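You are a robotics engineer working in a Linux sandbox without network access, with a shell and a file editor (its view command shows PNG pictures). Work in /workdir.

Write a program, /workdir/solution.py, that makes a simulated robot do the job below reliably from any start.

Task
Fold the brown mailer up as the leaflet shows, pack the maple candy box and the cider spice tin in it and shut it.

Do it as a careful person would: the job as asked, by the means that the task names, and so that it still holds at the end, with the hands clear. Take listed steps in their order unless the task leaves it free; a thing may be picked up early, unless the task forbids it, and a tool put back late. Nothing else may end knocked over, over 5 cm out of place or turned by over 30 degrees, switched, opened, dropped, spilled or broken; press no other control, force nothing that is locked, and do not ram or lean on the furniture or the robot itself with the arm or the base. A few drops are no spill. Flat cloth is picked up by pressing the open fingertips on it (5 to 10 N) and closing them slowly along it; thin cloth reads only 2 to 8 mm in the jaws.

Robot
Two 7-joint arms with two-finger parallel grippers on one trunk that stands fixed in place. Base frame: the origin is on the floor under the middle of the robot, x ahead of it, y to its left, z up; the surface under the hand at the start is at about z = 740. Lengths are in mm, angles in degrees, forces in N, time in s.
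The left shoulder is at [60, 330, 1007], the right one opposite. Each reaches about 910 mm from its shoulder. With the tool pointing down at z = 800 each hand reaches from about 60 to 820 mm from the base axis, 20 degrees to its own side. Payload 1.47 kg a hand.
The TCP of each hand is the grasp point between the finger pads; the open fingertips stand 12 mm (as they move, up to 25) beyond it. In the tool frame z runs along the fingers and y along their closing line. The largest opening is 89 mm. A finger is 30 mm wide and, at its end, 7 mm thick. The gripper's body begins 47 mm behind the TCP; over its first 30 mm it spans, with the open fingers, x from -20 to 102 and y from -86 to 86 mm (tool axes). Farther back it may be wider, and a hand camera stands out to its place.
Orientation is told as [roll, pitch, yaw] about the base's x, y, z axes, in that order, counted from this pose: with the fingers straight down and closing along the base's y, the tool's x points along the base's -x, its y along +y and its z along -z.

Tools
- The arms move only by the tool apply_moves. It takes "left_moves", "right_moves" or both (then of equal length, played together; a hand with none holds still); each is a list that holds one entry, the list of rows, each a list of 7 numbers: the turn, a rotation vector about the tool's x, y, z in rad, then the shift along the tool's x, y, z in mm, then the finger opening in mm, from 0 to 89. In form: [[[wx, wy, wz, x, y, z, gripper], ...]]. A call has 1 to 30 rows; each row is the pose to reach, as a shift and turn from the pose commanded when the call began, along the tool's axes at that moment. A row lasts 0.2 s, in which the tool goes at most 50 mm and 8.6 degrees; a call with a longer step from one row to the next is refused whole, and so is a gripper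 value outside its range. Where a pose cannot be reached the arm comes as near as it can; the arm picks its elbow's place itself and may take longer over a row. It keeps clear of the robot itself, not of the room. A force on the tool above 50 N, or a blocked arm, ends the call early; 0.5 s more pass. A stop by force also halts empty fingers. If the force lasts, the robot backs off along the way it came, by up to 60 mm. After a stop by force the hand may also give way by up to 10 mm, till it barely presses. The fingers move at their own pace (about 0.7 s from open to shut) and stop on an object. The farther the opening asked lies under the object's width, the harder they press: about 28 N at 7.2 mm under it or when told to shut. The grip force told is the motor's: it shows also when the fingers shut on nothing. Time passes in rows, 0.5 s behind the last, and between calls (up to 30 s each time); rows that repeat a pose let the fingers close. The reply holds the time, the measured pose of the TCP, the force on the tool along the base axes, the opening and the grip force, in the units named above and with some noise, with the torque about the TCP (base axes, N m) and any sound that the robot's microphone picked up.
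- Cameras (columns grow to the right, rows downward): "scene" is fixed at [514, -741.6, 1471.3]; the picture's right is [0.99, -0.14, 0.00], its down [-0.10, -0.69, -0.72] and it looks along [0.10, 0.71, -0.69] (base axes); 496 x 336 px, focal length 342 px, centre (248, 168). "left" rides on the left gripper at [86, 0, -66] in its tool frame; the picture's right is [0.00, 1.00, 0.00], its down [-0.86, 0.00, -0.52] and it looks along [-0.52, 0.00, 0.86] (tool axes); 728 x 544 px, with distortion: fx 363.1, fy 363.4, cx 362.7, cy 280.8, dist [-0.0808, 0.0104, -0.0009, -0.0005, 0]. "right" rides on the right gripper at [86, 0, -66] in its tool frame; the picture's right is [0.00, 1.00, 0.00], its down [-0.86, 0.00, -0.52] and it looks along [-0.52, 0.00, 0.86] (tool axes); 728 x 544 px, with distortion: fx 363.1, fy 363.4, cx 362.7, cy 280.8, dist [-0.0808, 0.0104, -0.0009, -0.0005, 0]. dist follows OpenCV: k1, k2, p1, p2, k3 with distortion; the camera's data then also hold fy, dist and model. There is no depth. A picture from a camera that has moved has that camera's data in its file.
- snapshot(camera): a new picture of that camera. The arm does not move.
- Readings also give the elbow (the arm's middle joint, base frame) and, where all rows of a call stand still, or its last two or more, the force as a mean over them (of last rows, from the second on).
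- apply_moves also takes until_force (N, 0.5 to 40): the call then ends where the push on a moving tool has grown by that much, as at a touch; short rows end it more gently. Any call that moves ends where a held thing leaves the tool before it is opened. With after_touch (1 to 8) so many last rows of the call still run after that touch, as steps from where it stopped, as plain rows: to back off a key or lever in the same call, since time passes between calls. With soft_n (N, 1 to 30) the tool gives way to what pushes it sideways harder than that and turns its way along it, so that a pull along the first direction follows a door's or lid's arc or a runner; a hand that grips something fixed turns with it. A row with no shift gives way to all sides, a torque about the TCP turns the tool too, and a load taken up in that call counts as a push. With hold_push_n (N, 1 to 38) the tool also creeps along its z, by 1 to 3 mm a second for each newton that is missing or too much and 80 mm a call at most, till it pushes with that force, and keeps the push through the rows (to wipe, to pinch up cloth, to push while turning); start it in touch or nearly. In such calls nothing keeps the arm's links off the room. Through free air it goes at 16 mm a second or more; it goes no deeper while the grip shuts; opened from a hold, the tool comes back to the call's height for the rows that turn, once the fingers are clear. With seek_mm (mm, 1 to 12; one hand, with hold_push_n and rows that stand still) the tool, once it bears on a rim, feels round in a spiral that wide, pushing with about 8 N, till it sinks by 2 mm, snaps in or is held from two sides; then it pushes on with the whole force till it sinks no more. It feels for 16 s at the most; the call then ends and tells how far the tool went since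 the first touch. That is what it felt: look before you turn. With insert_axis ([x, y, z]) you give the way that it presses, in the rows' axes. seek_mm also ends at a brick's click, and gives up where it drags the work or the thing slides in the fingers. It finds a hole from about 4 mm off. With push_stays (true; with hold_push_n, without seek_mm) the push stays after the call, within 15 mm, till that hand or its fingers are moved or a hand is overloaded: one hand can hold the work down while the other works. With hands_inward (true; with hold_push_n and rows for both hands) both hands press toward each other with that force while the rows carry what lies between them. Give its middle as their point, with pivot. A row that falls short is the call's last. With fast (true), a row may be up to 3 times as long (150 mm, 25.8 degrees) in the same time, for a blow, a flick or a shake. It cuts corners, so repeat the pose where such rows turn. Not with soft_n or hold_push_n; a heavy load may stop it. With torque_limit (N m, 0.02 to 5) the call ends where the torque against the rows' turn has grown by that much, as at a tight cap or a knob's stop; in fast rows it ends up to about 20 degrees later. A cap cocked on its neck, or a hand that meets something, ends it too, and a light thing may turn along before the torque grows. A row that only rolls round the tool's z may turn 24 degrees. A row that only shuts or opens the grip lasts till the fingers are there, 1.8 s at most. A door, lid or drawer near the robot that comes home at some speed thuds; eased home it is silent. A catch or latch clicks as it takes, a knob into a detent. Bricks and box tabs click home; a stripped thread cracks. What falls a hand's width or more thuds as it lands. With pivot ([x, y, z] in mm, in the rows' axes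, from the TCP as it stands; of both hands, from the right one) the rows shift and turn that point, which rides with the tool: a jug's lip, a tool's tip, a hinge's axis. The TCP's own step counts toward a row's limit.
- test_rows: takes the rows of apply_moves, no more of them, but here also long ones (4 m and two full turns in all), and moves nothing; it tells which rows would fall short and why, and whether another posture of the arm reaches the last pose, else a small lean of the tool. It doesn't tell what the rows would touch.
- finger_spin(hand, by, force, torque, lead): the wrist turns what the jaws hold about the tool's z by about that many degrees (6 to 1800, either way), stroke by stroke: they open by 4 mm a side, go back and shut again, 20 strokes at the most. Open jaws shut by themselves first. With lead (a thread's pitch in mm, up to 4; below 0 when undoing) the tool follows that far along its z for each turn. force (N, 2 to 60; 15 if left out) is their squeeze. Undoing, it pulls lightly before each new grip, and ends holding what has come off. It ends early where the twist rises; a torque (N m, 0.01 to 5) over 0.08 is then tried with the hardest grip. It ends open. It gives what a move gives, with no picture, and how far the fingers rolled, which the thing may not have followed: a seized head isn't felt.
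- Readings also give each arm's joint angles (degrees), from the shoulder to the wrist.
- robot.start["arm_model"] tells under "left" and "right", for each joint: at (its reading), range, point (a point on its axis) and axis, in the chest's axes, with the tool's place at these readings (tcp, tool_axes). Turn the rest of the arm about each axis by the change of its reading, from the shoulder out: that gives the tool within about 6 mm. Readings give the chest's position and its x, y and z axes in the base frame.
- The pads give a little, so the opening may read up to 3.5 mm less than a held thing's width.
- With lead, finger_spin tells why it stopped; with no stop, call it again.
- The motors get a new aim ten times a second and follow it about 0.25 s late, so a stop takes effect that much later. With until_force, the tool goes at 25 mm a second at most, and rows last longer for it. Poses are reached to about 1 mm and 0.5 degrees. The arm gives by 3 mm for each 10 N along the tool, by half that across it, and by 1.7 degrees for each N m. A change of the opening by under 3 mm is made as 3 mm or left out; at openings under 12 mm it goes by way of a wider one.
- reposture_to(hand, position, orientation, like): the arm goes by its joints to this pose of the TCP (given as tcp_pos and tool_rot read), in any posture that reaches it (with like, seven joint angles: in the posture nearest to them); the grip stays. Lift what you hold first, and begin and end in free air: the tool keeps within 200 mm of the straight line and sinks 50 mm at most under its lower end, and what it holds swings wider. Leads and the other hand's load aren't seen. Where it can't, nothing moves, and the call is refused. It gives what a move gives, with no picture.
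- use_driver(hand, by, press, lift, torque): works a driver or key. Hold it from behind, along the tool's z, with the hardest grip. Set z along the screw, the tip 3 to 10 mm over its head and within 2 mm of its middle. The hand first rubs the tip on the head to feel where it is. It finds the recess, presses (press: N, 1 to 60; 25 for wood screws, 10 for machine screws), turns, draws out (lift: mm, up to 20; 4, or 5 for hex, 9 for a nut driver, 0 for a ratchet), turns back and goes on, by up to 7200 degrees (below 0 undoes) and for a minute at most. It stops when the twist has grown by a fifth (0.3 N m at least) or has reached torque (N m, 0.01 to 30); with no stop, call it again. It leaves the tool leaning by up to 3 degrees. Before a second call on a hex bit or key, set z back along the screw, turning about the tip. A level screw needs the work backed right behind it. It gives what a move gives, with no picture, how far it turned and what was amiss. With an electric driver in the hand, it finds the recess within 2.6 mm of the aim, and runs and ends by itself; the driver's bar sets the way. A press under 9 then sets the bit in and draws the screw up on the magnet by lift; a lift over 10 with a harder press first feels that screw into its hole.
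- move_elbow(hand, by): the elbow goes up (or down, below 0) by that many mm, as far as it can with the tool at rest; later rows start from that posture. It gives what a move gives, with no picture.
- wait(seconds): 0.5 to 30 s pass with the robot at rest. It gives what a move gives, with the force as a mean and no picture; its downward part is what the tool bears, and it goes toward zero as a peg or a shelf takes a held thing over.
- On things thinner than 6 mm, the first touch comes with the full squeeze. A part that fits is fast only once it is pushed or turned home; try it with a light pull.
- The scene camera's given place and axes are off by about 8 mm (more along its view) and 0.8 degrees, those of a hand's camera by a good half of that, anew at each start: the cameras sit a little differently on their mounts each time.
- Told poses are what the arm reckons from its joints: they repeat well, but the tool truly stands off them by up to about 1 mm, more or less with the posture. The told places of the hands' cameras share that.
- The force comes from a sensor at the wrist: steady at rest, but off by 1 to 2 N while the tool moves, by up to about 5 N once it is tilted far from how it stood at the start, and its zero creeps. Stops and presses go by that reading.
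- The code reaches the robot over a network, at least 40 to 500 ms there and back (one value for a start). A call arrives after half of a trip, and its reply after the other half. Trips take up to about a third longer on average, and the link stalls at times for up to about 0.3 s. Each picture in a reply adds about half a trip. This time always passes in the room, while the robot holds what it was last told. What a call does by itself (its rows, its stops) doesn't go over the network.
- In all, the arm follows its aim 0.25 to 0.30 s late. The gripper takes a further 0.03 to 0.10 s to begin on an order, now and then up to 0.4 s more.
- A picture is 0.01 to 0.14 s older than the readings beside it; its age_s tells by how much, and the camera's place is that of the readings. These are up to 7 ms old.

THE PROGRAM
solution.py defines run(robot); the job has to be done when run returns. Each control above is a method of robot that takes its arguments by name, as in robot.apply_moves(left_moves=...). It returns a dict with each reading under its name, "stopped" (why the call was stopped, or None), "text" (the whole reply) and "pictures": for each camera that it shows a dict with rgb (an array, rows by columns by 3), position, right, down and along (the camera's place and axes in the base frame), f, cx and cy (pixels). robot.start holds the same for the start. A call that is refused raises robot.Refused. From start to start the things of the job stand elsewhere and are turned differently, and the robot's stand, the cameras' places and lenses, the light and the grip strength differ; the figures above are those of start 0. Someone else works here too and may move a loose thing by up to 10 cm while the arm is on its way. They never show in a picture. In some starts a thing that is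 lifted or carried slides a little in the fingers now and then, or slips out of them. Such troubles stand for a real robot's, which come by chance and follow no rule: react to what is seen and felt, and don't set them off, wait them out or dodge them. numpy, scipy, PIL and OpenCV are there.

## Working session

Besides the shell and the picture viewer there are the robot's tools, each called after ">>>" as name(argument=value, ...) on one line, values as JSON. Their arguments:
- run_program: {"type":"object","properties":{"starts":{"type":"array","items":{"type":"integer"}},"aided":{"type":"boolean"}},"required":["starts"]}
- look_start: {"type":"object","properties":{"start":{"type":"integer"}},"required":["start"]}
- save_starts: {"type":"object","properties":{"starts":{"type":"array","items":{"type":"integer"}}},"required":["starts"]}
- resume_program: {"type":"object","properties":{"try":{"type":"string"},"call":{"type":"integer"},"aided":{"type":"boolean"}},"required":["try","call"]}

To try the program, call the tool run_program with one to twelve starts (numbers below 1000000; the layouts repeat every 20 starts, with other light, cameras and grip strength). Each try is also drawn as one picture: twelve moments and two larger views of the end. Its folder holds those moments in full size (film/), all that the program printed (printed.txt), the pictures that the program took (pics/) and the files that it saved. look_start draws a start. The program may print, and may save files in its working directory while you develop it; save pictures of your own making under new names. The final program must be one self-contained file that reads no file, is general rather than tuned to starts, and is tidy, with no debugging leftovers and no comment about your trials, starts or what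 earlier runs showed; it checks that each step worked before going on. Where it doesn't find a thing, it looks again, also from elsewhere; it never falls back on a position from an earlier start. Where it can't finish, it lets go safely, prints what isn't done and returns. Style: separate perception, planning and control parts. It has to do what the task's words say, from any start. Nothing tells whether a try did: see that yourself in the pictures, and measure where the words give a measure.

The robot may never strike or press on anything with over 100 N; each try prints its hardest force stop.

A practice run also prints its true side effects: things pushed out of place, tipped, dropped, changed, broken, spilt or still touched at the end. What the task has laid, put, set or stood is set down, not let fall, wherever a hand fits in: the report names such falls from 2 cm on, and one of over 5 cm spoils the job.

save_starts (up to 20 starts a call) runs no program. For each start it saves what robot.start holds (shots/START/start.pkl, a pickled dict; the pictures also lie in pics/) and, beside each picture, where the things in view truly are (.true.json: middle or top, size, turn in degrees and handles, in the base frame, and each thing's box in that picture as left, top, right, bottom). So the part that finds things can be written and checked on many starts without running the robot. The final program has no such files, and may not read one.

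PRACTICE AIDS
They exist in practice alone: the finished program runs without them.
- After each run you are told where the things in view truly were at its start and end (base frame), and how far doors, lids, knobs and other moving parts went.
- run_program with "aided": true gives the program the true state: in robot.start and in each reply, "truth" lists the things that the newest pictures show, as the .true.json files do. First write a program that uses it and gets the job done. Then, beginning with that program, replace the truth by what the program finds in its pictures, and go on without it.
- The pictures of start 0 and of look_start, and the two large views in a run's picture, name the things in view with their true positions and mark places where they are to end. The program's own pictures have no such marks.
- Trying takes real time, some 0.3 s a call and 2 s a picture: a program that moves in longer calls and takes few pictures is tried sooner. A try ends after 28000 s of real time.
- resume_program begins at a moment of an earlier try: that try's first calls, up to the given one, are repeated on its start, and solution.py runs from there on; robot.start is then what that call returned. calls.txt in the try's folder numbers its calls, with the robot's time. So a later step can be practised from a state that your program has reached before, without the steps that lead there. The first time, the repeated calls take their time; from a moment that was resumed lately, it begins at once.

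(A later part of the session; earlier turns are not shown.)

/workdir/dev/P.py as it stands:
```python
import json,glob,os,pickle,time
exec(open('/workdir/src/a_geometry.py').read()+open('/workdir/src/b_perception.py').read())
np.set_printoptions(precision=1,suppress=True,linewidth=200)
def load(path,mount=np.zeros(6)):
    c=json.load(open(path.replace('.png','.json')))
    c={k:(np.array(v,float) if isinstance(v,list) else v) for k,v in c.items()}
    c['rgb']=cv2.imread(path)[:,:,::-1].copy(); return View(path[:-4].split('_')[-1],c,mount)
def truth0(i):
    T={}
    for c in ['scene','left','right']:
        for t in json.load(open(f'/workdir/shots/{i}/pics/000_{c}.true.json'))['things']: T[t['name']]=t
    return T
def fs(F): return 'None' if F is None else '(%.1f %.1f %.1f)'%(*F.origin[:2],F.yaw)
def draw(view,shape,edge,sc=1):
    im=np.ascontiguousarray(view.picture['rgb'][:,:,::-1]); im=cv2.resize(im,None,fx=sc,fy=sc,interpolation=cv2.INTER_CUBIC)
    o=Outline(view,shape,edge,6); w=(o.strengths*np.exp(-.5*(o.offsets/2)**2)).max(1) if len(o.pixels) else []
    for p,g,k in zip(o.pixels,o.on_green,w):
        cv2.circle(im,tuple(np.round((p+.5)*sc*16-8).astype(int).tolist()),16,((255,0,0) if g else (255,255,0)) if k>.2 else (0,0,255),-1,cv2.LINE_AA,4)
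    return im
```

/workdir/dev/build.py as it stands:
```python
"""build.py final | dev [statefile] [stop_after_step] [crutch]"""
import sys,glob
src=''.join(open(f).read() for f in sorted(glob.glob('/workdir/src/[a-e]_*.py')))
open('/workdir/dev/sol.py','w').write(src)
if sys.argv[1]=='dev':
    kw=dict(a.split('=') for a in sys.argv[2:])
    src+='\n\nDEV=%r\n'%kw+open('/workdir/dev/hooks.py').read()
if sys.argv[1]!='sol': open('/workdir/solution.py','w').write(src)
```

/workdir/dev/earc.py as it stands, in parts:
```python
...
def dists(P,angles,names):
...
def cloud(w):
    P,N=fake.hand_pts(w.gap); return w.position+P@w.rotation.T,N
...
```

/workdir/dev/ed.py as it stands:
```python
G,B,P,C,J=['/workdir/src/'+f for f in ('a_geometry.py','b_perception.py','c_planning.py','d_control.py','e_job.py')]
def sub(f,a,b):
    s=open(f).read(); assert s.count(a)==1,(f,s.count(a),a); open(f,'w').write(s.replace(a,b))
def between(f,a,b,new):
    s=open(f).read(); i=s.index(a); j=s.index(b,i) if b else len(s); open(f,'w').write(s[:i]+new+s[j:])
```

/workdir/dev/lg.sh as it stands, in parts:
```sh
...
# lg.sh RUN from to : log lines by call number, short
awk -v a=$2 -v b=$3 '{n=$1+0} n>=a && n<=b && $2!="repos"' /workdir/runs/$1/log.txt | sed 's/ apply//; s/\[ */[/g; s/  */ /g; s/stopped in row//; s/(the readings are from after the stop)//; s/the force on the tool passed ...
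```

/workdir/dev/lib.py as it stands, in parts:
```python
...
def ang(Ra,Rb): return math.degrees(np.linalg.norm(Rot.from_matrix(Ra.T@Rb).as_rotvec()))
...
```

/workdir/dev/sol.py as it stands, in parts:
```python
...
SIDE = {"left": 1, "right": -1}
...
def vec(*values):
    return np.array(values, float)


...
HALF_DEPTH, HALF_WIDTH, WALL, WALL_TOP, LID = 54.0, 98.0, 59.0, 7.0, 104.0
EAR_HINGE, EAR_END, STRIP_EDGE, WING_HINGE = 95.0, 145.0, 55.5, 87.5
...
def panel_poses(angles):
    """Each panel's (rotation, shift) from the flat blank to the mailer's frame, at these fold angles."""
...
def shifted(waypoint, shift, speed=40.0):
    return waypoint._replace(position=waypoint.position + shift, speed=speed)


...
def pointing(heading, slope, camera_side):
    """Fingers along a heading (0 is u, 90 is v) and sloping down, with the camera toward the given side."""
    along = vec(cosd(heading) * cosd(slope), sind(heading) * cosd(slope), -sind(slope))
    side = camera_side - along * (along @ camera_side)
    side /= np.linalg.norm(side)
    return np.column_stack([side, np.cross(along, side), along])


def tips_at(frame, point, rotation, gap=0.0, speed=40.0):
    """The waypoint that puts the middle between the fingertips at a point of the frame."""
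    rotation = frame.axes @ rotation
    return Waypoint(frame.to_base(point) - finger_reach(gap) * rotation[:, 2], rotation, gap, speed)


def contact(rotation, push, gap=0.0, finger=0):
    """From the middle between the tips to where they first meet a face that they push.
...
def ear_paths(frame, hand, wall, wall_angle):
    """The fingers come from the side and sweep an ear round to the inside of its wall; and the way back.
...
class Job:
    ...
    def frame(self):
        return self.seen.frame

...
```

```bash
cd /workdir; cat > /tmp/e.py <<'EOF'
import sys; sys.path.insert(0,'/workdir/dev')
from ed import *
between(P,'def ear_paths(','def straightening_path','''def ear_paths(frame, hand, wall, wall_angle):
    """The fingers come from the side and sweep an ear round to the inside of its wall; and the way back.

    At the back wall the hand swings toward the robot as the ear turns, which keeps it off the lid's wing.
    """
    s, way, name = SIDE[hand], 1 if wall == "back" else -1, f"{hand} {wall} ear"

    def pusher(angle, radius, swing=1.0, clearance=0.0):
        if wall == "back":
            rotation = pointing(-s * (94 - 26 * swing), 31 - 3 * swing, X - 0.35 * swing * Z)
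        else:
            rotation = pointing(-s * 87, 30, X)
        pose, shift = panel_poses({wall: wall_angle, name: angle})[name]
        point = pose @ vec(way * (HALF_DEPTH + 38 - 7 * swing), s * (EAR_HINGE + radius), -clearance) + shift
        return tips_at(frame, point - contact(rotation, pose[:, 2] * (1, 1, 0)) * (1, 1, 0), rotation, 0.0, 20)

    start = pusher(0, 35, 0, clearance=14)
    fold = [shifted(start, frame.axes @ vec(0, s * 50, 10)), start, pusher(0, 35, 0), pusher(20, 34, 0.6)]
    fold += [pusher(angle, 31) for angle in (40, 60, 80, 100, 120, 140, 152, 163)]
    back = [pusher(*pose) for pose in ((140, 34), (120, 36), (100, 38), (80, 42), (60, 50))]
    return fold, back + [tips_at(frame, (0, s * 180, 48), frame.axes.T @ back[-1].rotation)]


''')
EOF
python3 /tmp/e.py; cat > /tmp/es4.py <<'EOF'
import sys; sys.path.insert(0,'/workdir/dev')
from earc import *
for wall,A in(('back',68),('back',78),('front',78),('front',66)):
    f,b=ear_paths(F,'left',wall,A); print(wall,A)
    for k,w in enumerate(f+b):
        P,N=cloud(w); ang={'back':70,'front':78,wall:A}
        if wall=='front': ang['left back ear']=92
        if k in(10,11,12): ang[wall]-=8
        d=dists(P,ang,['left wing','lid','left front ear' if wall=='back' else 'left back ear','front','back'])
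        kk=(np.abs(P[:,1])>228)|((P[:,0]>64)&(np.abs(P[:,1])>153))
        print('  ',k,(w.position+23.8*w.rotation[:,2]).round(),*[f"{''.join(x[0] for x in n.split())}:{v:.0f}{N[i][:3]}" for n,(v,i) in d.items() if v<25],f'low{P[kk,2].min():.0f}{N[kk][P[kk,2].argmin()][:3]}')
EOF
python3 /tmp/es4.py; cd dev; python3 dry.py 0,3 | grep -E "ears|start"
```

```text
back 68
   0 [ 97. 178.  41.] low33bar
   1 [ 97. 128.  31.] lw:22knu low30knu
   2 [ 84. 128.  36.] lw:19knu low35knu
   3 [ 72. 129.  37.] low33knu
   4 [ 62. 126.  37.] low41pad
   5 [ 53. 121.  40.] low48bod
   6 [ 49. 111.  42.] b:20pad lw:23pad low52cam
   7 [ 48. 100.  42.] b:10pad l:17pad lw:20pad low52cam
   8 [38. 83. 41.] b:15pad l:24pad lw:25pad low51cam
   9 [31. 68. 38.] b:21pad lfe:23bod low49cam
   10 [35. 64. 36.] b:18pad low47cam
   11 [40. 62. 34.] b:13pad low45cam
   12 [29. 66. 39.] lfe:22bod low49cam
   13 [34. 81. 42.] b:19pad low53cam
   14 [42. 99. 44.] b:15pad l:20pad lw:23pad low55cam
   15 [ 39. 113.  46.] low56cam
   16 [ 37. 130.  46.] low52bod
   17 [  0. 180.  48.] low43knu
back 78
   0 [ 92. 178.  45.] low38bar
   1 [ 92. 128.  35.] lw:23knu low34knu
   2 [ 78. 128.  38.] lw:20knu low37knu
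   3 [ 66. 129.  37.] low35bod
   4 [ 55. 126.  36.] low44bod
   5 [ 46. 121.  37.] low46bod
   6 [ 42. 111.  38.] b:19pad lw:24bar low49cam
   7 [ 42. 100.  38.] b:9pad l:18pad lw:21bar low49cam
   8 [18. 77. 38.] lfe:20bod low48cam
   9 [24. 68. 36.] b:20pad lfe:18bod low47cam
   10 [29. 64. 35.] b:20pad lfe:20bod low46cam
   11 [35. 62. 34.] b:14pad lfe:23bod low44cam
   12 [22. 66. 37.] lfe:16bod low47cam
   13 [14. 74. 38.] lfe:17bod low49cam
   14 [35. 99. 40.] b:13pad l:21pad low50cam
   15 [ 31. 113.  40.] low51cam
   16 [ 30. 130.  41.] low47bod
   17 [  0. 180.  48.] low43knu
front 78
   0 [-92. 178.  45.] low43knu
   1 [-92. 128.  35.] low47bod
   2 [-78. 128.  38.] low50bod
   3 [-66. 128.  37.] low48bod
   4 [-57. 123.  36.] f:22pad low51bod
   5 [-50. 115.  37.] f:14pad low57bod
   6 [-46. 105.  38.] f:5pad low63bod
   7 [-15.  95.  38.] lbe:12pad lw:22cam low66cam
   8 [-18.  85.  38.] f:25pad lbe:14pad lw:15cam low66cam
   9 [-25.  76.  36.] f:18pad lbe:21pad lw:14cam low64cam
   10 [-30.  71.  35.] f:16pad lw:16cam low68cam
   11 [-35.  67.  34.] f:11pad lw:19cam low67cam
   12 [-23.  74.  37.] f:23pad lbe:20pad lw:11cam low65cam
   13 [-14.  82.  38.] lbe:11pad lw:11cam low66cam
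   14 [-9. 94. 40.] lbe:6pad lw:21cam low67cam
   15 [-35. 107.  40.] f:14pad low65bod
   16 [-34. 124.  41.] low56bod
   17 [  0. 180.  48.] low46knu
front 66
   0 [-99. 178.  40.] low38knu
   1 [-99. 128.  30.] low42bod
   2 [-86. 128.  36.] low48bod
   3 [-73. 128.  37.] low48bod
   4 [-64. 123.  37.] f:22pad low52bod
   5 [-58. 115.  40.] f:14pad low60bod
   6 [-54. 105.  42.] f:6pad low67bod
   7 [-23.  95.  42.] lbe:20pad lw:25cam low71cam
   8 [-26.  85.  41.] f:23pad lbe:22pad lw:20cam low69cam
   9 [-32.  76.  38.] f:17pad lw:20cam low67cam
   10 [-37.  71.  36.] f:15pad lw:23cam low81bod
   11 [-42.  67.  34.] f:10pad low79bod
   12 [-31.  74.  39.] f:22pad lw:18cam low68cam
   13 [-22.  82.  43.] lbe:20pad lw:15cam low71cam
   14 [-17.  94.  45.] lbe:15pad lw:22cam low73cam
   15 [-44. 107.  47.] f:16pad low71bod
   16 [-43. 124.  47.] low62bod
   17 [  0. 180.  48.] low46knu
start 0 goal [467. -10.] t=516 calls=252 pics=62
   fold in the left ears: left wing 7 #55 left cam bw77 tip[-23.  74.  37.]
   fold in the left ears: lid 16 #52 left pad1 bw77 tip[ 44. 100.  40.]
   fold in the right ears: lid 8 #61 right box bw77 tip[ 24. -42.  10.]
   fold in the right ears: right wing 7 #74 right cam bw77 tip[-23. -74.  37.]
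start 3 goal [417. -10.] t=536 calls=266 pics=65
   fold in the left ears: left wing 7 #69 left cam bw77 tip[-23.  74.  37.]
   fold in the left ears: lid 16 #66 left pad1 bw77 tip[ 44. 100.  40.]
   fold in the right ears: lid 8 #75 right box bw77 tip[ 24. -42.  10.]
   fold in the right ears: right wing 7 #88 right cam bw77 tip[-23. -74.  37.]
```

```bash
cd /workdir; cat > /tmp/e.py <<'EOF'
import sys; sys.path.insert(0,'/workdir/dev')
from ed import *
sub(P,'''    At the back wall the hand swings toward the robot as the ear turns, which keeps it off the lid's wing.
''','''    As the ear turns, the hand swings toward the robot and dips its camera, which keeps both off the lid's wing.
''')
sub(P,'''        if wall == "back":
            rotation = pointing(-s * (94 - 26 * swing), 31 - 3 * swing, X - 0.35 * swing * Z)
        else:
            rotation = pointing(-s * 87, 30, X)
''','''        heading = 94 - 26 * swing if wall == "back" else 83
        rotation = pointing(-s * heading, 31 - 4 * swing, X - 0.38 * swing * Z)
''')
EOF
python3 /tmp/e.py; python3 /tmp/es4.py | awk '/^back 78/{p=1} /^front 66/{p=0} p'; cd dev; python3 dry.py 0,3 | grep -E "ears|start"
```

```text
back 78
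   0 [ 92. 178.  45.] low38bar
   1 [ 92. 128.  35.] lw:23knu low34knu
   2 [ 78. 128.  38.] lw:20knu low37knu
   3 [ 66. 129.  37.] low34bod
   4 [ 55. 126.  36.] low41bod
   5 [ 47. 119.  37.] b:24pad low43bod
   6 [ 42. 111.  38.] b:19pad lw:24bar low44cam
   7 [ 41. 100.  38.] b:9pad l:18pad lw:21bar low44cam
   8 [18. 77. 38.] lfe:19bod low43cam
   9 [24. 68. 36.] b:20pad lfe:16bod low42cam
   10 [29. 64. 35.] b:20pad lfe:18bod low41cam
   11 [35. 62. 34.] b:14pad lfe:22bod low40cam
   12 [22. 66. 37.] lfe:14bod low42cam
   13 [14. 74. 38.] lfe:16bod low44cam
   14 [34. 99. 40.] b:14pad l:21pad low45cam
   15 [ 31. 113.  40.] low46cam
   16 [ 31. 129.  41.] low45bod
   17 [  0. 180.  48.] low41knu
front 78
   0 [-92. 177.  45.] low44knu
   1 [-92. 127.  35.] low50bod
   2 [-78. 127.  38.] low53bod
   3 [-67. 126.  37.] low44bod
   4 [-58. 119.  36.] f:17pad low37cam
   5 [-51. 111.  37.] f:8pad low43cam
   6 [-19. 108.  38.] lbe:21pad low35cam
   7 [-19.  98.  38.] f:24pad lbe:15pad low35cam
   8 [-22.  87.  38.] f:21pad lbe:18pad low44cam
   9 [-26.  76.  36.] f:17pad lbe:23pad low52cam
   10 [-30.  71.  35.] f:16pad low60cam
   11 [-33.  63.  34.] f:11knu low65bod
   12 [-24.  74.  37.] f:23pad lbe:22pad low52cam
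   13 [-17.  85.  38.] lbe:14pad low36cam
   14 [-12.  96.  40.] lbe:10pad low37cam
   15 [ -8. 110.  40.] lbe:18pad low37cam
   16 [-35. 120.  41.] f:24pad low42cam
   17 [  0. 180.  48.] low41knu
start 0 goal [467. -10.] t=517 calls=252 pics=62
   fold in the left ears: left wing 19 #52 left bar1 bw77 tip[ 44. 100.  40.]
   fold in the left ears: lid 16 #52 left pad1 bw77 tip[ 44. 100.  40.]
   fold in the right ears: lid 8 #61 right box bw77 tip[ 24. -42.  10.]
   fold in the right ears: right wing 19 #71 right bar-1 bw77 tip[  44. -100.   40.]
start 3 goal [417. -10.] t=537 calls=266 pics=65
   fold in the left ears: left wing 19 #66 left bar1 bw77 tip[ 44. 100.  40.]
   fold in the left ears: lid 16 #66 left pad1 bw77 tip[ 44. 100.  40.]
   fold in the right ears: lid 8 #75 right box bw77 tip[ 24. -42.  10.]
   fold in the right ears: right wing 19 #85 right bar-1 bw77 tip[  44. -100.   40.]
```

```bash
cd /workdir; cat /tmp/m.py; cat dev/fits.py; ls runs/037_start3/pics | tail -12; ls runs/036_start0/pics | tail -22; grep -n "packed" runs/03[67]*/log.txt
```

```text
import sys; sys.path.insert(0,'/workdir/dev')
from P import *
ims=[]
for f in sys.argv[1:]:
    v=load(f); print(fs(locate_item(v,CANDY,740)),fs(locate_item(v,TIN,740)))
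    ims.append(np.vstack([v.picture['rgb'][::2,::2,::-1],np.dstack([v.white,v.pale,v.red]).astype(np.uint8)[::2,::2]*255,np.dstack([v.card,v.green,v.gripper]).astype(np.uint8)[::2,::2]*255]))
cv2.imwrite('/workdir/pics/a.png',np.hstack(ims))
"""offline access to the logged fits of a run"""
from P import *
def fits(run):
    d=glob.glob(f'/workdir/runs/{run}*')[0]; F=pickle.load(open(d+'/fits.pkl','rb')); idx=[]
    for j in sorted(glob.glob(d+'/pics/*.json')):
        if 'true' in j: continue
        idx.append((j,np.array(json.load(open(j))['position'])))
    k=0
    for f in F:
        f['paths']=[]
        for cam,pos in f['pos']:
            c=[i for i,(j,p) in enumerate(idx) if cam in os.path.basename(j) and np.abs(p-pos).max()<.06]
            c2=[i for i in c if i>=k]; i=(c2 or c[::-1])[0]; k=i+1; f['paths'].append(idx[i][0].replace('.json','.png'))
    return F
def views_of(f): return [load(p,f['mounts'][c]) for p,(c,_) in zip(f['paths'],f['pos'])]
def fr(a): return Frame(a[0],a[1],740,a[2])
if __name__=='__main__':
    import sys
    F=fits(sys.argv[1]); ims=[]
    for n in sys.argv[2].split(','):
        f=[f for f in F if f['n']==int(n)][0]; sh=Shape(fr(f['true']),{**f['fit'][1],**f['ta']}) if len(sys.argv)>3 and sys.argv[3]=='t' else Shape(fr(f['fit'][0]),f['fit'][1])
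        ims.append(np.hstack(([draw(v,sh,fr(f['edge'])) for v in views_of(f)]+[np.zeros((544,728,3),np.uint8)])[:2]))
    im=np.vstack(ims)
    if len(ims)>2: im=cv2.resize(im,None,fx=.75,fy=.75,interpolation=cv2.INTER_AREA)
    cv2.imwrite('/workdir/pics/a.png',im)
370_left.json
370_left.png
372_right.json
372_right.png
374_left.json
374_left.png
376_right.json
376_right.png
378_left.json
378_left.png
381_right.json
381_right.png
265_left.json
265_left.png
266_right.json
266_right.png
270_right.json
270_right.png
272_right.json
272_right.png
274_right.json
274_right.png
287_left.json
287_left.png
288_right.json
288_right.png
292_left.json
292_left.png
293_right.json
293_right.png
310_left.json
310_left.png
311_right.json
311_right.png
runs/037_start3/log.txt:297:  302 packed maple False [ 0.9  1.7 11. ]
runs/037_start3/log.txt:307:  314 packed maple False [ 0.8  1.5 11. ]
```

```bash
cd /workdir; cat dev/P.py; ls runs/037_start3/pics | grep -E "^(30|31)[0-9]" | grep png; python3 /tmp/m.py runs/037_start3/pics/302_left.png runs/037_start3/pics/314_left.png
```

```text
import json,glob,os,pickle,time
exec(open('/workdir/src/a_geometry.py').read()+open('/workdir/src/b_perception.py').read())
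np.set_printoptions(precision=1,suppress=True,linewidth=200)
def load(path,mount=np.zeros(6)):
    c=json.load(open(path.replace('.png','.json')))
    c={k:(np.array(v,float) if isinstance(v,list) else v) for k,v in c.items()}
    c['rgb']=cv2.imread(path)[:,:,::-1].copy(); return View(path[:-4].split('_')[-1],c,mount)
def truth0(i):
    T={}
    for c in ['scene','left','right']:
        for t in json.load(open(f'/workdir/shots/{i}/pics/000_{c}.true.json'))['things']: T[t['name']]=t
    return T
def fs(F): return 'None' if F is None else '(%.1f %.1f %.1f)'%(*F.origin[:2],F.yaw)
def draw(view,shape,edge,sc=1):
    im=np.ascontiguousarray(view.picture['rgb'][:,:,::-1]); im=cv2.resize(im,None,fx=sc,fy=sc,interpolation=cv2.INTER_CUBIC)
    o=Outline(view,shape,edge,6); w=(o.strengths*np.exp(-.5*(o.offsets/2)**2)).max(1) if len(o.pixels) else []
    for p,g,k in zip(o.pixels,o.on_green,w):
        cv2.circle(im,tuple(np.round((p+.5)*sc*16-8).astype(int).tolist()),16,((255,0,0) if g else (255,255,0)) if k>.2 else (0,0,255),-1,cv2.LINE_AA,4)
    return im
301_left.png
302_right.png
311_left.png
312_right.pngTraceback (most recent call last):
  File "/tmp/m.py", line 5, in <module>
    v=load(f); print(fs(locate_item(v,CANDY,740)),fs(locate_item(v,TIN,740)))
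  File "/workdir/dev/P.py", line 5, in load
    c=json.load(open(path.replace('.png','.json')))
                ~~~~^^^^^^^^^^^^^^^^^^^^^^^^^^^^^^
FileNotFoundError: [Errno 2] No such file or directory: 'runs/037_start3/pics/302_left.json'
```

View /workdir/pics/a.png

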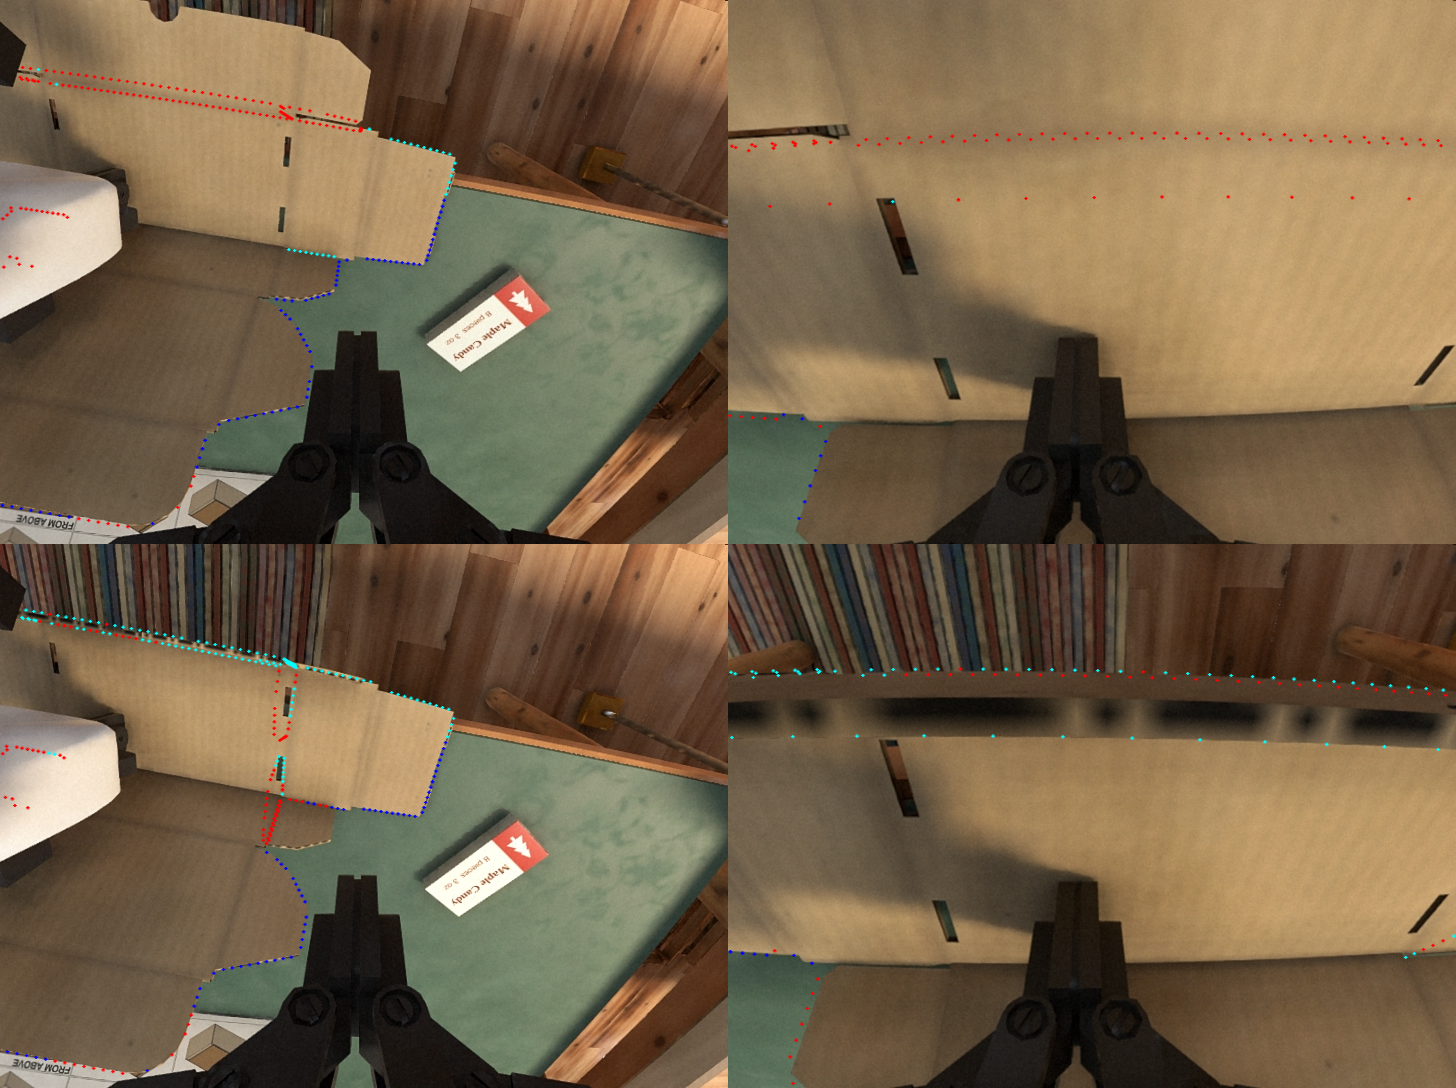

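```bash
cd /workdir; sed -n 280,310p runs/037_start3/log.txt | cut -c1-130; ls runs/037_start3/pics | grep png | tail -22 | tr '\n' ' '; grep -n snapshot runs/037_start3/calls.txt | tail -22 | cut -c1-80
```

```text
288 apply l[ 73.7 201.9 157.7] F[ 0.3  0.2 -0.2] w83.6  LFE90 LBE90 LO90 LT91 LI88 LW96 RFE90 RBE90 RO90 RT90 RI89 RW96
  289 maple [ 1.5 -0.6 -0.3]
290 apply l[ 77.5 204.5  78.2] F[0.6 0.3 0.4] w83.6  LID-56 LFE90 LBE90 LO90 LT91 LI88 LW96 RFE90 RO90 RT90 RI89 RW96
  291 maple [ 0.9 -0.9 -0.7]
292 apply l[ 77.3 203.9  36.4] F[0.3 0.3 0.3] w83.6  BW90 LFE90 LBE90 LO90 LT91 LI88 LW96 RFE90 RO90 RT90 RI89 RW96
  293 maple [ 1.  -1.4 -0.6]
294 apply l[ 76.7 203.8  35.4] F[0.  0.4 0. ] w83.6  BW90 LFE90 LBE90 LO90 LT91 LI88 LW96 RFE90 RO90 RT90 RI89 RW96
295 apply l[ 77.3 203.   13.2] F[0.4 0.4 0.1] w83.6  BW90 LFE90 LBE90 LO90 LT91 LI88 LW96 RFE90 RO90 RT90 RI89 RW96
296 apply l[ 77.6 202.8   5.4] F[-0.8  0.7  3.5] w54.0  BW90 LFE90 LBE90 LO90 LT91 LI88 LW96 RFE90 RO90 RT90 RI89 RW96
  297 MOVED maple [ -82. -200.   40.] to [477.0, 62.0, 788.0]
297 apply l[ 1.4  0.2 45.2] F[ 0.   0.3 -1.2] w54.0  FW90 BW90 LID-56 LFE90 LO90 LT91 LI88 RFE90 RBE90 RO90 RT90 RI89
  298 MOVED maple [  0.  -1. -27.] to [477.0, 61.0, 761.0]
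298 apply l[ 1.5  0.1 18.2] F[ 0.3  0.  -1.1] w54.0  FW90 BW90 LFE90 LBE90 LO90 LT91 LI88 RFE90 RBE90 RO90 RT90 RI89
  299 MOVED maple [  0.   0. -10.] to [477.0, 61.0, 751.0]
299 apply l[ 1.6 -0.  19.4] F[0.3 0.1 0.2] w61.2  FW90 BW90 LFE90 LBE90 LO90 LT91 LI88 RFE90 RBE90 RO90 RT90 RI89
300 apply l[  0.8   0.3 129.6] F[0.4 0.4 0.1] w61.2  FW90 BW90 LID-56 TF64 LO90 LT91 LI88 LW96 RO90 RT90 RI89 RW96
301 apply l[ -9.2  25.  155.9] F[ 0.4  0.2 -0.1] w61.2  FW90 BW90 LID-56 TF64 LFE90 LBE90 LO90 LT91 LI88 LW96 RT90 RW96
  302 packed maple False [ 0.9  1.7 11. ]
303 repos l[ -9.7 155.2 204. ] F[ 0.3 -0.3 -0.2] w61.2  LFE90 LBE90 LO90 LT91 LI88 LW96 RFE90 RBE90 RO90 RT90 RI89 RW96
304 apply l[-10.  155.1 199.9] F[ 0.3 -0.3  0. ] w0.0  LFE90 LBE90 LO90 LT91 LI88 LW96 RFE90 RBE90 RO90 RT90 RI89 RW96
305 apply r[  -9.5 -155.1  199.8] F[0.2 0.3 0.3] w0.0  LFE90 LBE90 LO90 LT91 LI88 LW96 RFE90 RBE90 RO90 RT90 RI89 RW96
  307 fit q0.91 ev751 [476.2  59.6  -1.7] e[-1.  -0.4 -0.4] LID-54/-56 TF66/64 RW97/96 LW98/96
308 apply l[-10.  154.8 200. ] F[ 0.4 -0.2 -0.1] w0.0  LFE90 LBE90 LO90 LT91 LI88 LW96 RFE90 RBE90 RO90 RT90 RI89 RW96
309 apply r[  -9.4 -155.4  199.8] F[0.1 0.5 0.1] w0.0  LFE90 LBE90 LO90 LT91 LI88 LW96 RFE90 RBE90 RO90 RT90 RI89 RW96
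  311 fit q0.91 ev750 [476.2  59.5  -1.7] e[-1.2 -0.5 -0.7]
312 repos l[ -8.2  24.8 152.4] F[ 0.4  0.2 -0.3] w0.0  FW90 BW90 LID-56 TF64 LFE90 LBE90 LO90 LT91 LI88 LW96 RT90 RW96
313 apply l[ -8.2  24.8 156.2] F[0.4 0.4 0. ] w61.2  FW90 BW90 LID-56 TF64 LFE90 LBE90 LO90 LT91 LI88 LW96 RT90 RW96
  314 packed maple False [ 0.8  1.5 11. ]
315 repos l[-10.4 155.7 203.4] F[0.3 0.5 0. ] w61.2  LFE90 LBE90 LO90 LT91 LI88 LW96 RFE90 RBE90 RO90 RT90 RI89 RW96
316 apply l[-10.2 154.3 200. ] F[ 0.4  0.3 -0.1] w0.0  LFE90 LBE90 LO90 LT91 LI88 LW96 RFE90 RBE90 RO90 RT90 RI89 RW96
317 apply r[  -9.4 -155.3  199.8] F[0.3 0.4 0.1] w0.0  LFE90 LBE90 LO90 LT91 LI88 LW96 RFE90 RBE90 RO90 RT90 RI89 RW96
321_left.png 322_right.png 327_left.png 328_right.png 331_left.png 333_left.png 335_left.png 344_left.png 349_left.png 350_right.png 353_left.png 354_right.png 357_left.png 363_left.png 366_left.png 368_right.png 370_left.png 372_right.png 374_left.png 376_right.png 378_left.png 381_right.png 279:279 591.6 s snapshot
280:280 591.7 s snapshot
285:285 598.7 s snapshot
286:286 598.8 s snapshot
289:289 602.9 s snapshot
291:291 604.2 s snapshot
293:293 605.4 s snapshot
302:302 620.5 s snapshot
306:306 625.4 s snapshot
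307:307 625.5 s snapshot
310:310 627.5 s snapshot
311:311 627.6 s snapshot
314:314 632.1 s snapshot
320:320 640.8 s snapshot
323:323 643.6 s snapshot
325:325 645.7 s snapshot
327:327 647.2 s snapshot
329:329 648.7 s snapshot
331:331 650.6 s snapshot
333:333 652.4 s snapshot
335:335 655.2 s snapshot
337:337 658.1 s snapshot
```

```bash
cd /workdir; python3 /tmp/m.py runs/037_start3/pics/344_left.png runs/037_start3/pics/357_left.png runs/037_start3/pics/349_left.png
```

```text
None None
None None
None None
```

View /workdir/pics/a.png

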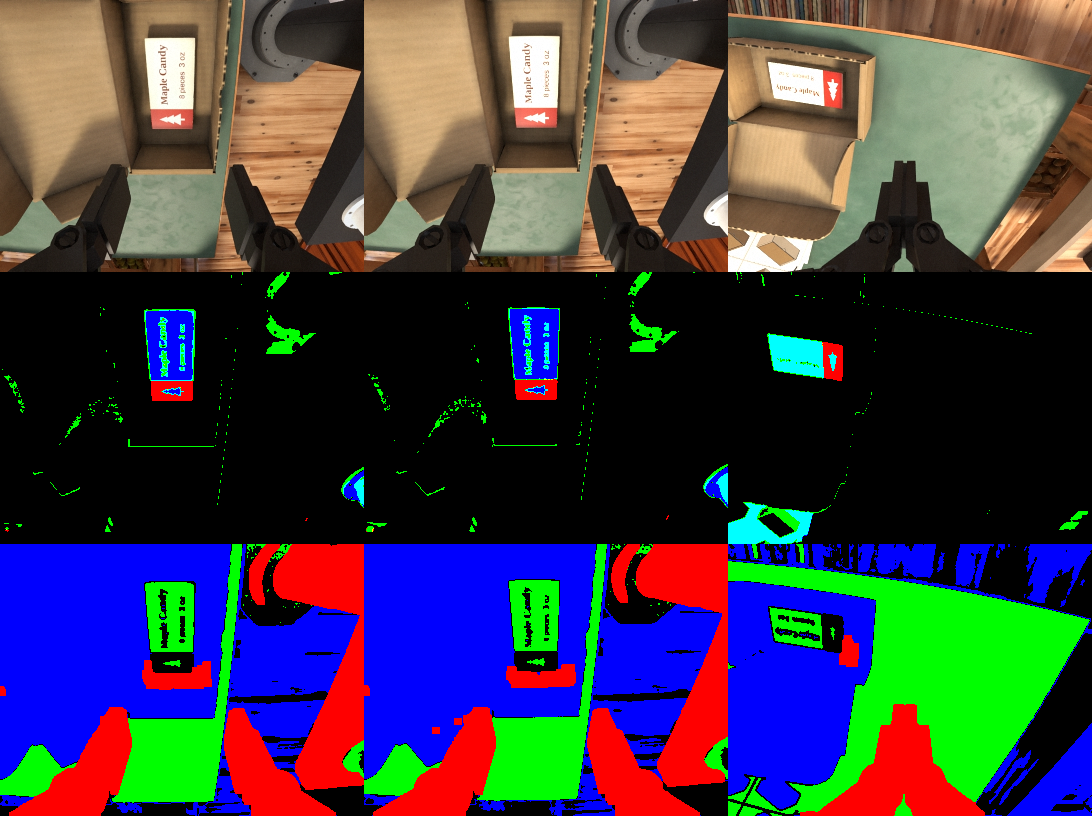

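```bash
cd /workdir; python3 - <<'EOF'
import cv2,numpy as np
d='runs/036_start0/pics/'
ims=[cv2.imread(d+f) for f in('270_right.png','274_right.png','287_left.png','288_right.png')]
cv2.imwrite('pics/a.png',np.vstack([np.hstack(ims[:2]),np.hstack(ims[2:])]))
EOF
```

```text
(no output)
```

View /workdir/pics/a.png

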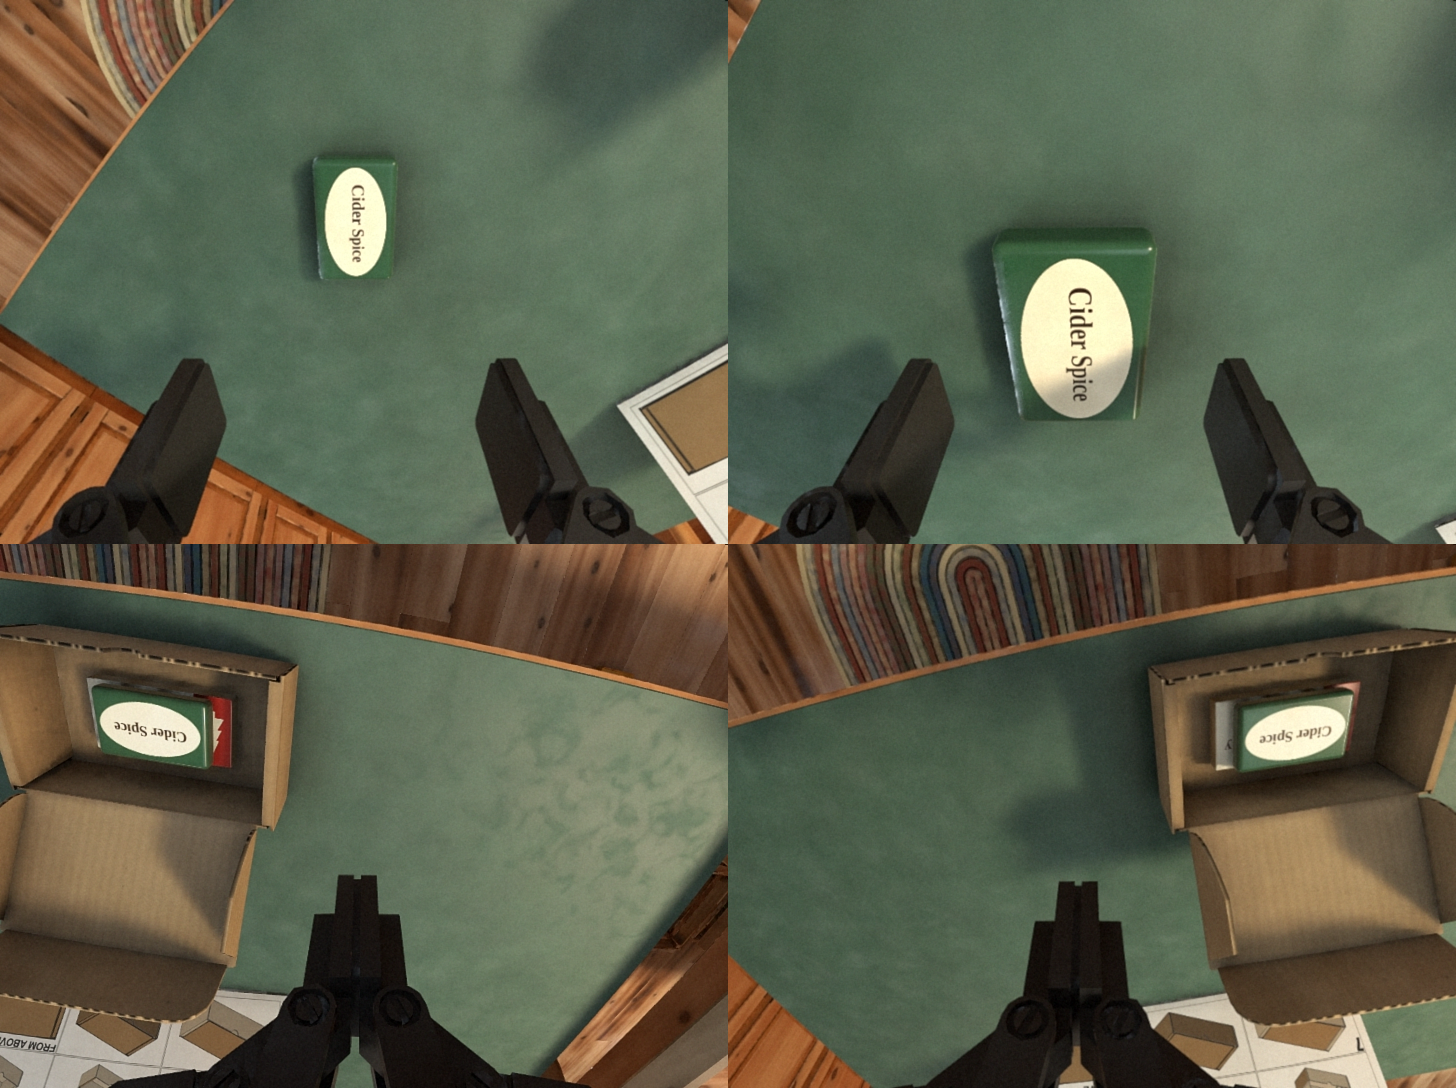

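```bash
cd /workdir; grep -n "MOVED brown" runs/037*/log.txt | cut -c1-110; echo; awk '/^== 6/{p=1} p' runs/037_start7/log.txt | grep -v repos | sed 's/ apply//; s/\[ */[/g; s/  */ /g; s/stopped in row//' | cut -c1-170 | sed -n 8,60p
```

```text
runs/037_start2/log.txt:17:  18 MOVED brown [-125.   59.    1.] to [426.0, -11.0, 742.0]
runs/037_start2/log.txt:32:  34 MOVED brown [-2.  0.  7.] to [420.0, -12.0, 749.0]
runs/037_start2/log.txt:147:  156 MOVED brown [ 1. 12.  1.] to [425.0, 11.0, 742.0]
runs/037_start3/log.txt:32:  32 MOVED brown [-107.  135.    1.] to [421.0, -13.0, 742.0]
runs/037_start3/log.txt:39:  38 MOVED brown [-1.  0.  7.] to [420.0, -13.0, 749.0]
runs/037_start3/log.txt:124:  127 MOVED brown [-1.  9.  0.] to [430.0, 3.0, 741.0]
runs/037_start3/log.txt:157:  161 MOVED brown [-27.  58.   0.] to [404.0, 64.0, 741.0]
runs/037_start3/log.txt:163:  168 MOVED brown [4. 1. 6.] to [408.0, 65.0, 747.0]
runs/037_start3/log.txt:166:  169 MOVED brown [13.  2. -6.] to [421.0, 67.0, 741.0]
runs/037_start3/log.txt:221:  228 MOVED brown [ 2. -2.  8.] to [424.0, 58.0, 749.0]
runs/037_start3/log.txt:223:  229 MOVED brown [55.  3. -8.] to [479.0, 61.0, 741.0]
runs/037_start7/log.txt:32:  32 MOVED brown [-155.   69.    1.] to [426.0, -10.0, 742.0]
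runs/037_start9/log.txt:17:  18 MOVED brown [-132.   38.    1.] to [474.0, -11.0, 742.0]
runs/037_start9/log.txt:32:  34 MOVED brown [-1.  0.  7.] to [471.0, -10.0, 749.0]
runs/037_start9/log.txt:106:  111 MOVED brown [15.  7. -1.] to [483.0, -2.0, 741.0]
runs/037_start9/log.txt:108:  112 MOVED brown [-8. -7.  2.] to [475.0, -9.0, 743.0]
runs/037_start9/log.txt:112:  116 MOVED brown [1. 7. 0.] to [475.0, -2.0, 742.0]
runs/037_start9/log.txt:137:  142 MOVED brown [ 1. 12.  0.] to [482.0, 11.0, 741.0]
runs/037_start9/log.txt:155:  159 MOVED brown [28. 33.  0.] to [511.0, 45.0, 741.0]
runs/037_start9/log.txt:161:  166 MOVED brown [26.  8.  3.] to [537.0, 53.0, 744.0]
runs/037_start9/log.txt:163:  167 MOVED brown [-32.  -3.  -3.] to [505.0, 50.0, 741.0]
runs/037_start9/log.txt:179:  186 MOVED brown [20. 12. 66.] to [525.0, 62.0, 807.0]
runs/037_start9/log.txt:181:  187 MOVED brown [2. 8. 2.] to [527.0, 70.0, 809.0]
runs/037_start9/log.txt:183:  188 MOVED brown [  4.   4. -66.] to [531.0, 74.0, 743.0]

119 r[-3.4 -237.7 129.6] F[-1.8 0.1 -1.2] w0.0 FW78 BW68 LFE90 LBE90 LW50 RFE98 RBE102 RI1
 122 fit q0.78 ev107 [419.1 -9.6 -1.3] e[-1. -0.9 0.2] RO46
123 l[-0.7 51.4 10.6] F[0.1 -0.2 0. ] w0.0 FW78 BW68 LFE90 LBE90 LW50 RFE98 RBE102 RW50
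124 l[-0.3 94.5 27.8] F[-0.1 0. 0.3] w3.0 FW78 BW68 LFE90 LBE90 LW50 RT1 RI1 RW50
125 l[2.4 93.8 9.3] F[-8.9 7.1 30.7] w3.3 FW93 BW86 LID-2 LFE90 LBE90 LW32 RI1 RW50
126 l[0.2 94.5 12. ] F[0. -0.2 -0.2] w3.3 FW92 BW87 LID-2 LFE90 LBE90 LW29 RT1 RI1 RW50
 128 fit q0.79 ev154 [419.2 -8.7 -1.6] e[0.2 0.6 -0.2] FW91/92 BW84/87
130 r[-5.2 -64.1 84.2] F[0.2 -2.1 1.1] w0.0 LID-4 LFE92 LBE92 LW37 RFE105 RBE102 RO91 RT50 RI13 RW161
131 r[2.4 -81.6 37.1] F[-6.6 -7.2 29.1] w36.3 FW91 LFE90 LBE90 LW32 RFE105 RBE99 RO91 RT74 RI62 RW82
132 wait l[0.4 94.7 12.1] F[2.3 1.7 0.2] w3.3 r[3.7 -79.9 36.9] F[-3.5 -3.4 26.1] w38.9 FW91 LFE90 LBE90 LW33 RFE105 RBE99 RO91 RT74 RI60 RW82
133 r[-3.3 -95.2 8.9] F[-0.3 1.6 -1.3] w26.3 LFE89 LBE89 LW38 RFE89 RBE89 RO89 RT79 RI89 RW48
134 r[-3.5 -94.8 63.4] F[-0.3 -0.2 1.9] w0.0 LFE90 LBE90 LW38 RFE89 RBE88 RO66 RT56 RI59 RW65
135 r[-3.6 -95. 63. ] F[1.7 0. 19.7] w0.0 LFE90 LBE90 LW38 RFE89 RBE88 RO65 RT56 RI59 RW65
136 r[-6.3 -96.7 71.5] F[-0.1 0.1 -0.5] w0.0 LFE90 LBE90 LW38 RFE89 RBE85 RO61 RT50 RI55 RW65
137 l[-0.2 93.9 11.6] F[0.2 0. 0.4] w14.8 LFE90 LBE90 LW40 RFE89 RBE85 RO59 RT49 RI55 RW65
138 l[-0.9 93.6 130.2] F[0.1 0. 0.2] w14.8 FW78 BW75 LID-1 LFE90 LBE90 LW40 RFE89 RBE85 RO59 RT50 RI55 RW65
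139 r[-5.8 -96.4 130.1] F[-0.2 0. -0.7] w0.0 LID-1 LFE90 LBE90 LW40 RFE89 RBE85 RO52 RT43 RI49 RW65
141 l[-10.1 154.1 199.8] F[0.4 0.1 0.4] w0.0 FW78 BW75 LID-1 LFE90 LW40 RFE89 RBE85 RO52 RT43 RI49 RW65
 144 fit q0.80 ev243 [417.4 -9.8 -1.6] e[-1. 0.2 -0.6] FW78 RBE90/85 RO52/52 RFE100/89 BW75 LBE91/90 LFE91/90 RT33/43 RI59/49 CRUTCH
145 l[-9.4 154.3 200.2] F[0.1 0.2 0.3] w0.0 LID-1 LFE90 LBE90 LW40 RFE89 RBE85 RO52 RT43 RI49 RW65
146 r[-10. -154.6 199.2] F[-0.2 0.2 -0.5] w0.0 LID-1 LFE90 LBE90 LW40 RFE89 RBE85 RO52 RT43 RI49 RW65
147 l[2. 47.8 69.9] F[0.3 0.1 0.4] w0.0 FW78 BW75 LID-1 LFE90 LBE90 LW40 RFE89 RI49 RW65
148 l[1.6 48.9 9. ] F[0.2 -0.2 0.4] w0.0 FW78 BW75 LID-1 LFE90 LBE90 LW40 RFE89 RBE85 RW65
149 l[1.9 48.4 4.1] F[-1.1 1. 4.6] w0.0 FW78 BW75 LID-1 LFE90 LBE90 LW40 RFE89 RBE85 RW65
150 l[1.9 48.4 3.9] F[0.5 2.1 23.8] w0.0 FW78 BW75 LID-1 LFE90 LBE90 LW40 RFE89 RBE85 RW65
 152 fit q0.84 ev186 [417.4 -9.6 -1.4] e[-1.5 -0.1 -0. ]
153 l[-0.7 49.8 10.8] F[0.1 0.1 0.2] w0.0 FW78 BW74 LID-1 LFE90 LBE90 LW40 RFE89 RBE85 RW65
154 l[0.5 94.9 23.2] F[0. 0.1 0.7] w3.0 FW78 BW74 LID-1 LFE90 LBE90 LW40 RT43 RI49 RW65
155 l[3.7 92.6 9.1] F[-8. 5.2 30.9] w3.3 FW93 BW88 LID-4 LFE90 LBE90 LW30 RI50 RW17
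156 l[0.7 95.1 11.2] F[0. 0.1 0.3] w3.0 FW92 BW88 LID-4 LFE90 LBE90 LW28 RI50 RW16
 158 fit q0.82 ev206 [417.1 -8.3 -1.4] e[0.1 0.7 -0.3] FW93/92 BW85/88
160 r[-3.4 -220.6 91.3] F[-4. 0.3 -0.5] w51.4 FW92 BW88 LID-4 LFE90 LBE90 LW28 RO39 RT44 RI50
161 r[-3.8 -82.5 20.1] F[0.1 0.3 0.7] w37.7 FW91 LFE90 LBE90 LW29 RFE90 RBE90 RO90 RT71 RI77 RW40
162 wait l[1.1 93.4 11.4] F[0.4 0.5 0.2] w3.3 r[-3.8 -82.4 20.1] F[-0.4 0.2 0.3] w37.7 FW91 LFE90 LBE90 LW29 RFE90 RBE90 RO90 RT71 RI77 RW40
163 r[-4. -95. 7.7] F[-0.2 0.5 -0.6] w25.9 LFE90 LBE90 LW30 RFE90 RBE90 RO90 RT70 RI108 RW40
164 r[-3.7 -95.2 64.4] F[-1.5 0.3 4.2] w0.0 LFE90 LBE90 LW29 RFE90 RBE90 RO90 RT79 RI100 RW40
165 r[-3.7 -95.2 64. ] F[2.6 3.2 19.2] w0.0 ['heard: click, click'] LFE90 LBE90 LW29 RFE90 RBE89 RO90 RT83 RI96 RW40
166 r[-4.5 -95.4 74.6] F[-0.2 -0.2 -0.5] w0.0 LFE90 LBE90 LW29 RFE90 RBE89 RO90 RT84 RI96 RW40
167 l[1. 93.2 11.2] F[0. 0.1 0.5] w15.9 FW91 LFE90 LBE90 LW37 RFE90 RBE90 RO90 RT84 RI96 RW40
168 l[1. 93.5 130.8] F[0.1 -0.1 0.3] w15.9 FW91 LID-2 LFE90 LBE90 LW40 RFE90 RBE90 RO90 RT84 RI96 RW40
169 r[-5. -95.2 130.5] F[0.2 0.1 -0.7] w0.0 LID-2 LFE90 LBE90 LW40 RFE90 RBE90 RO90 RT84 RI96 RW40
== 7 lock the left wall
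171 l[-10.1 154.8 200.3] F[-0.1 0.2 0.2] w0.0 FW91 BW88 LID-2 LFE90 LW40 RFE90 RBE90 RO90 RT84 RI96 RW40
 174 fit q0.82 ev295 [419. -6.2 -3.2] e[-1.3 -1.2 -0.2]
175 l[-9.8 155.5 199.2] F[0.1 0.1 0.2] w0.0 LID-2 LFE90 LBE90 LW40 RBE90 RO90 RT84 RI96 RW40
176 r[-9.3 -155.2 199.4] F[-0.3 -0.2 -0.3] w0.0 LID-2 LFE90 LBE90 LW40 RBE90 RO90 RT84 RI96 RW40
 178 fit q0.79 ev261 [419.1 -6.6 -3.2] e[-1.2 -1.6 -0.2]
179 r[0.1 -92.8 35.5] F[-0.8 -1.6 10.1] w9.6 FW91 BW88 LID7 LFE90 LBE90 LW40 RBE90 RO90 RT84 RI96 RW41
180 r[1.6 -94.7 109.6] F[-0.1 -0.1 -0.7] w29.6 FW91 BW88 LFE90 LBE90 LW40 RBE90 RO90 RT83 RI96 RW40
181 l[-9.5 154.6 199.4] F[0.3 0.2 0.4] w0.0 FW91 BW88 LFE90 LBE90 LW40 RBE90 RO90 RT83 RI96 RW40
182 r[-3.3 -94.4 129.9] F[-0.1 0.1 -0.6] w29.6 FW91 BW88 LFE90 LBE90 LW40 RBE90 RO90 RT83 RI96 RW40
184 r[-9.6 -154. 200.3] F[0.2 -0.2 -0.8] w0.0 LFE90 LBE90 LW40 RBE90 RO90 RT83 RI96 RW40
 186 fit q0.82 ev311 [417.3 -5.7 1.3] e[-1.4 -1. 0.3]
```

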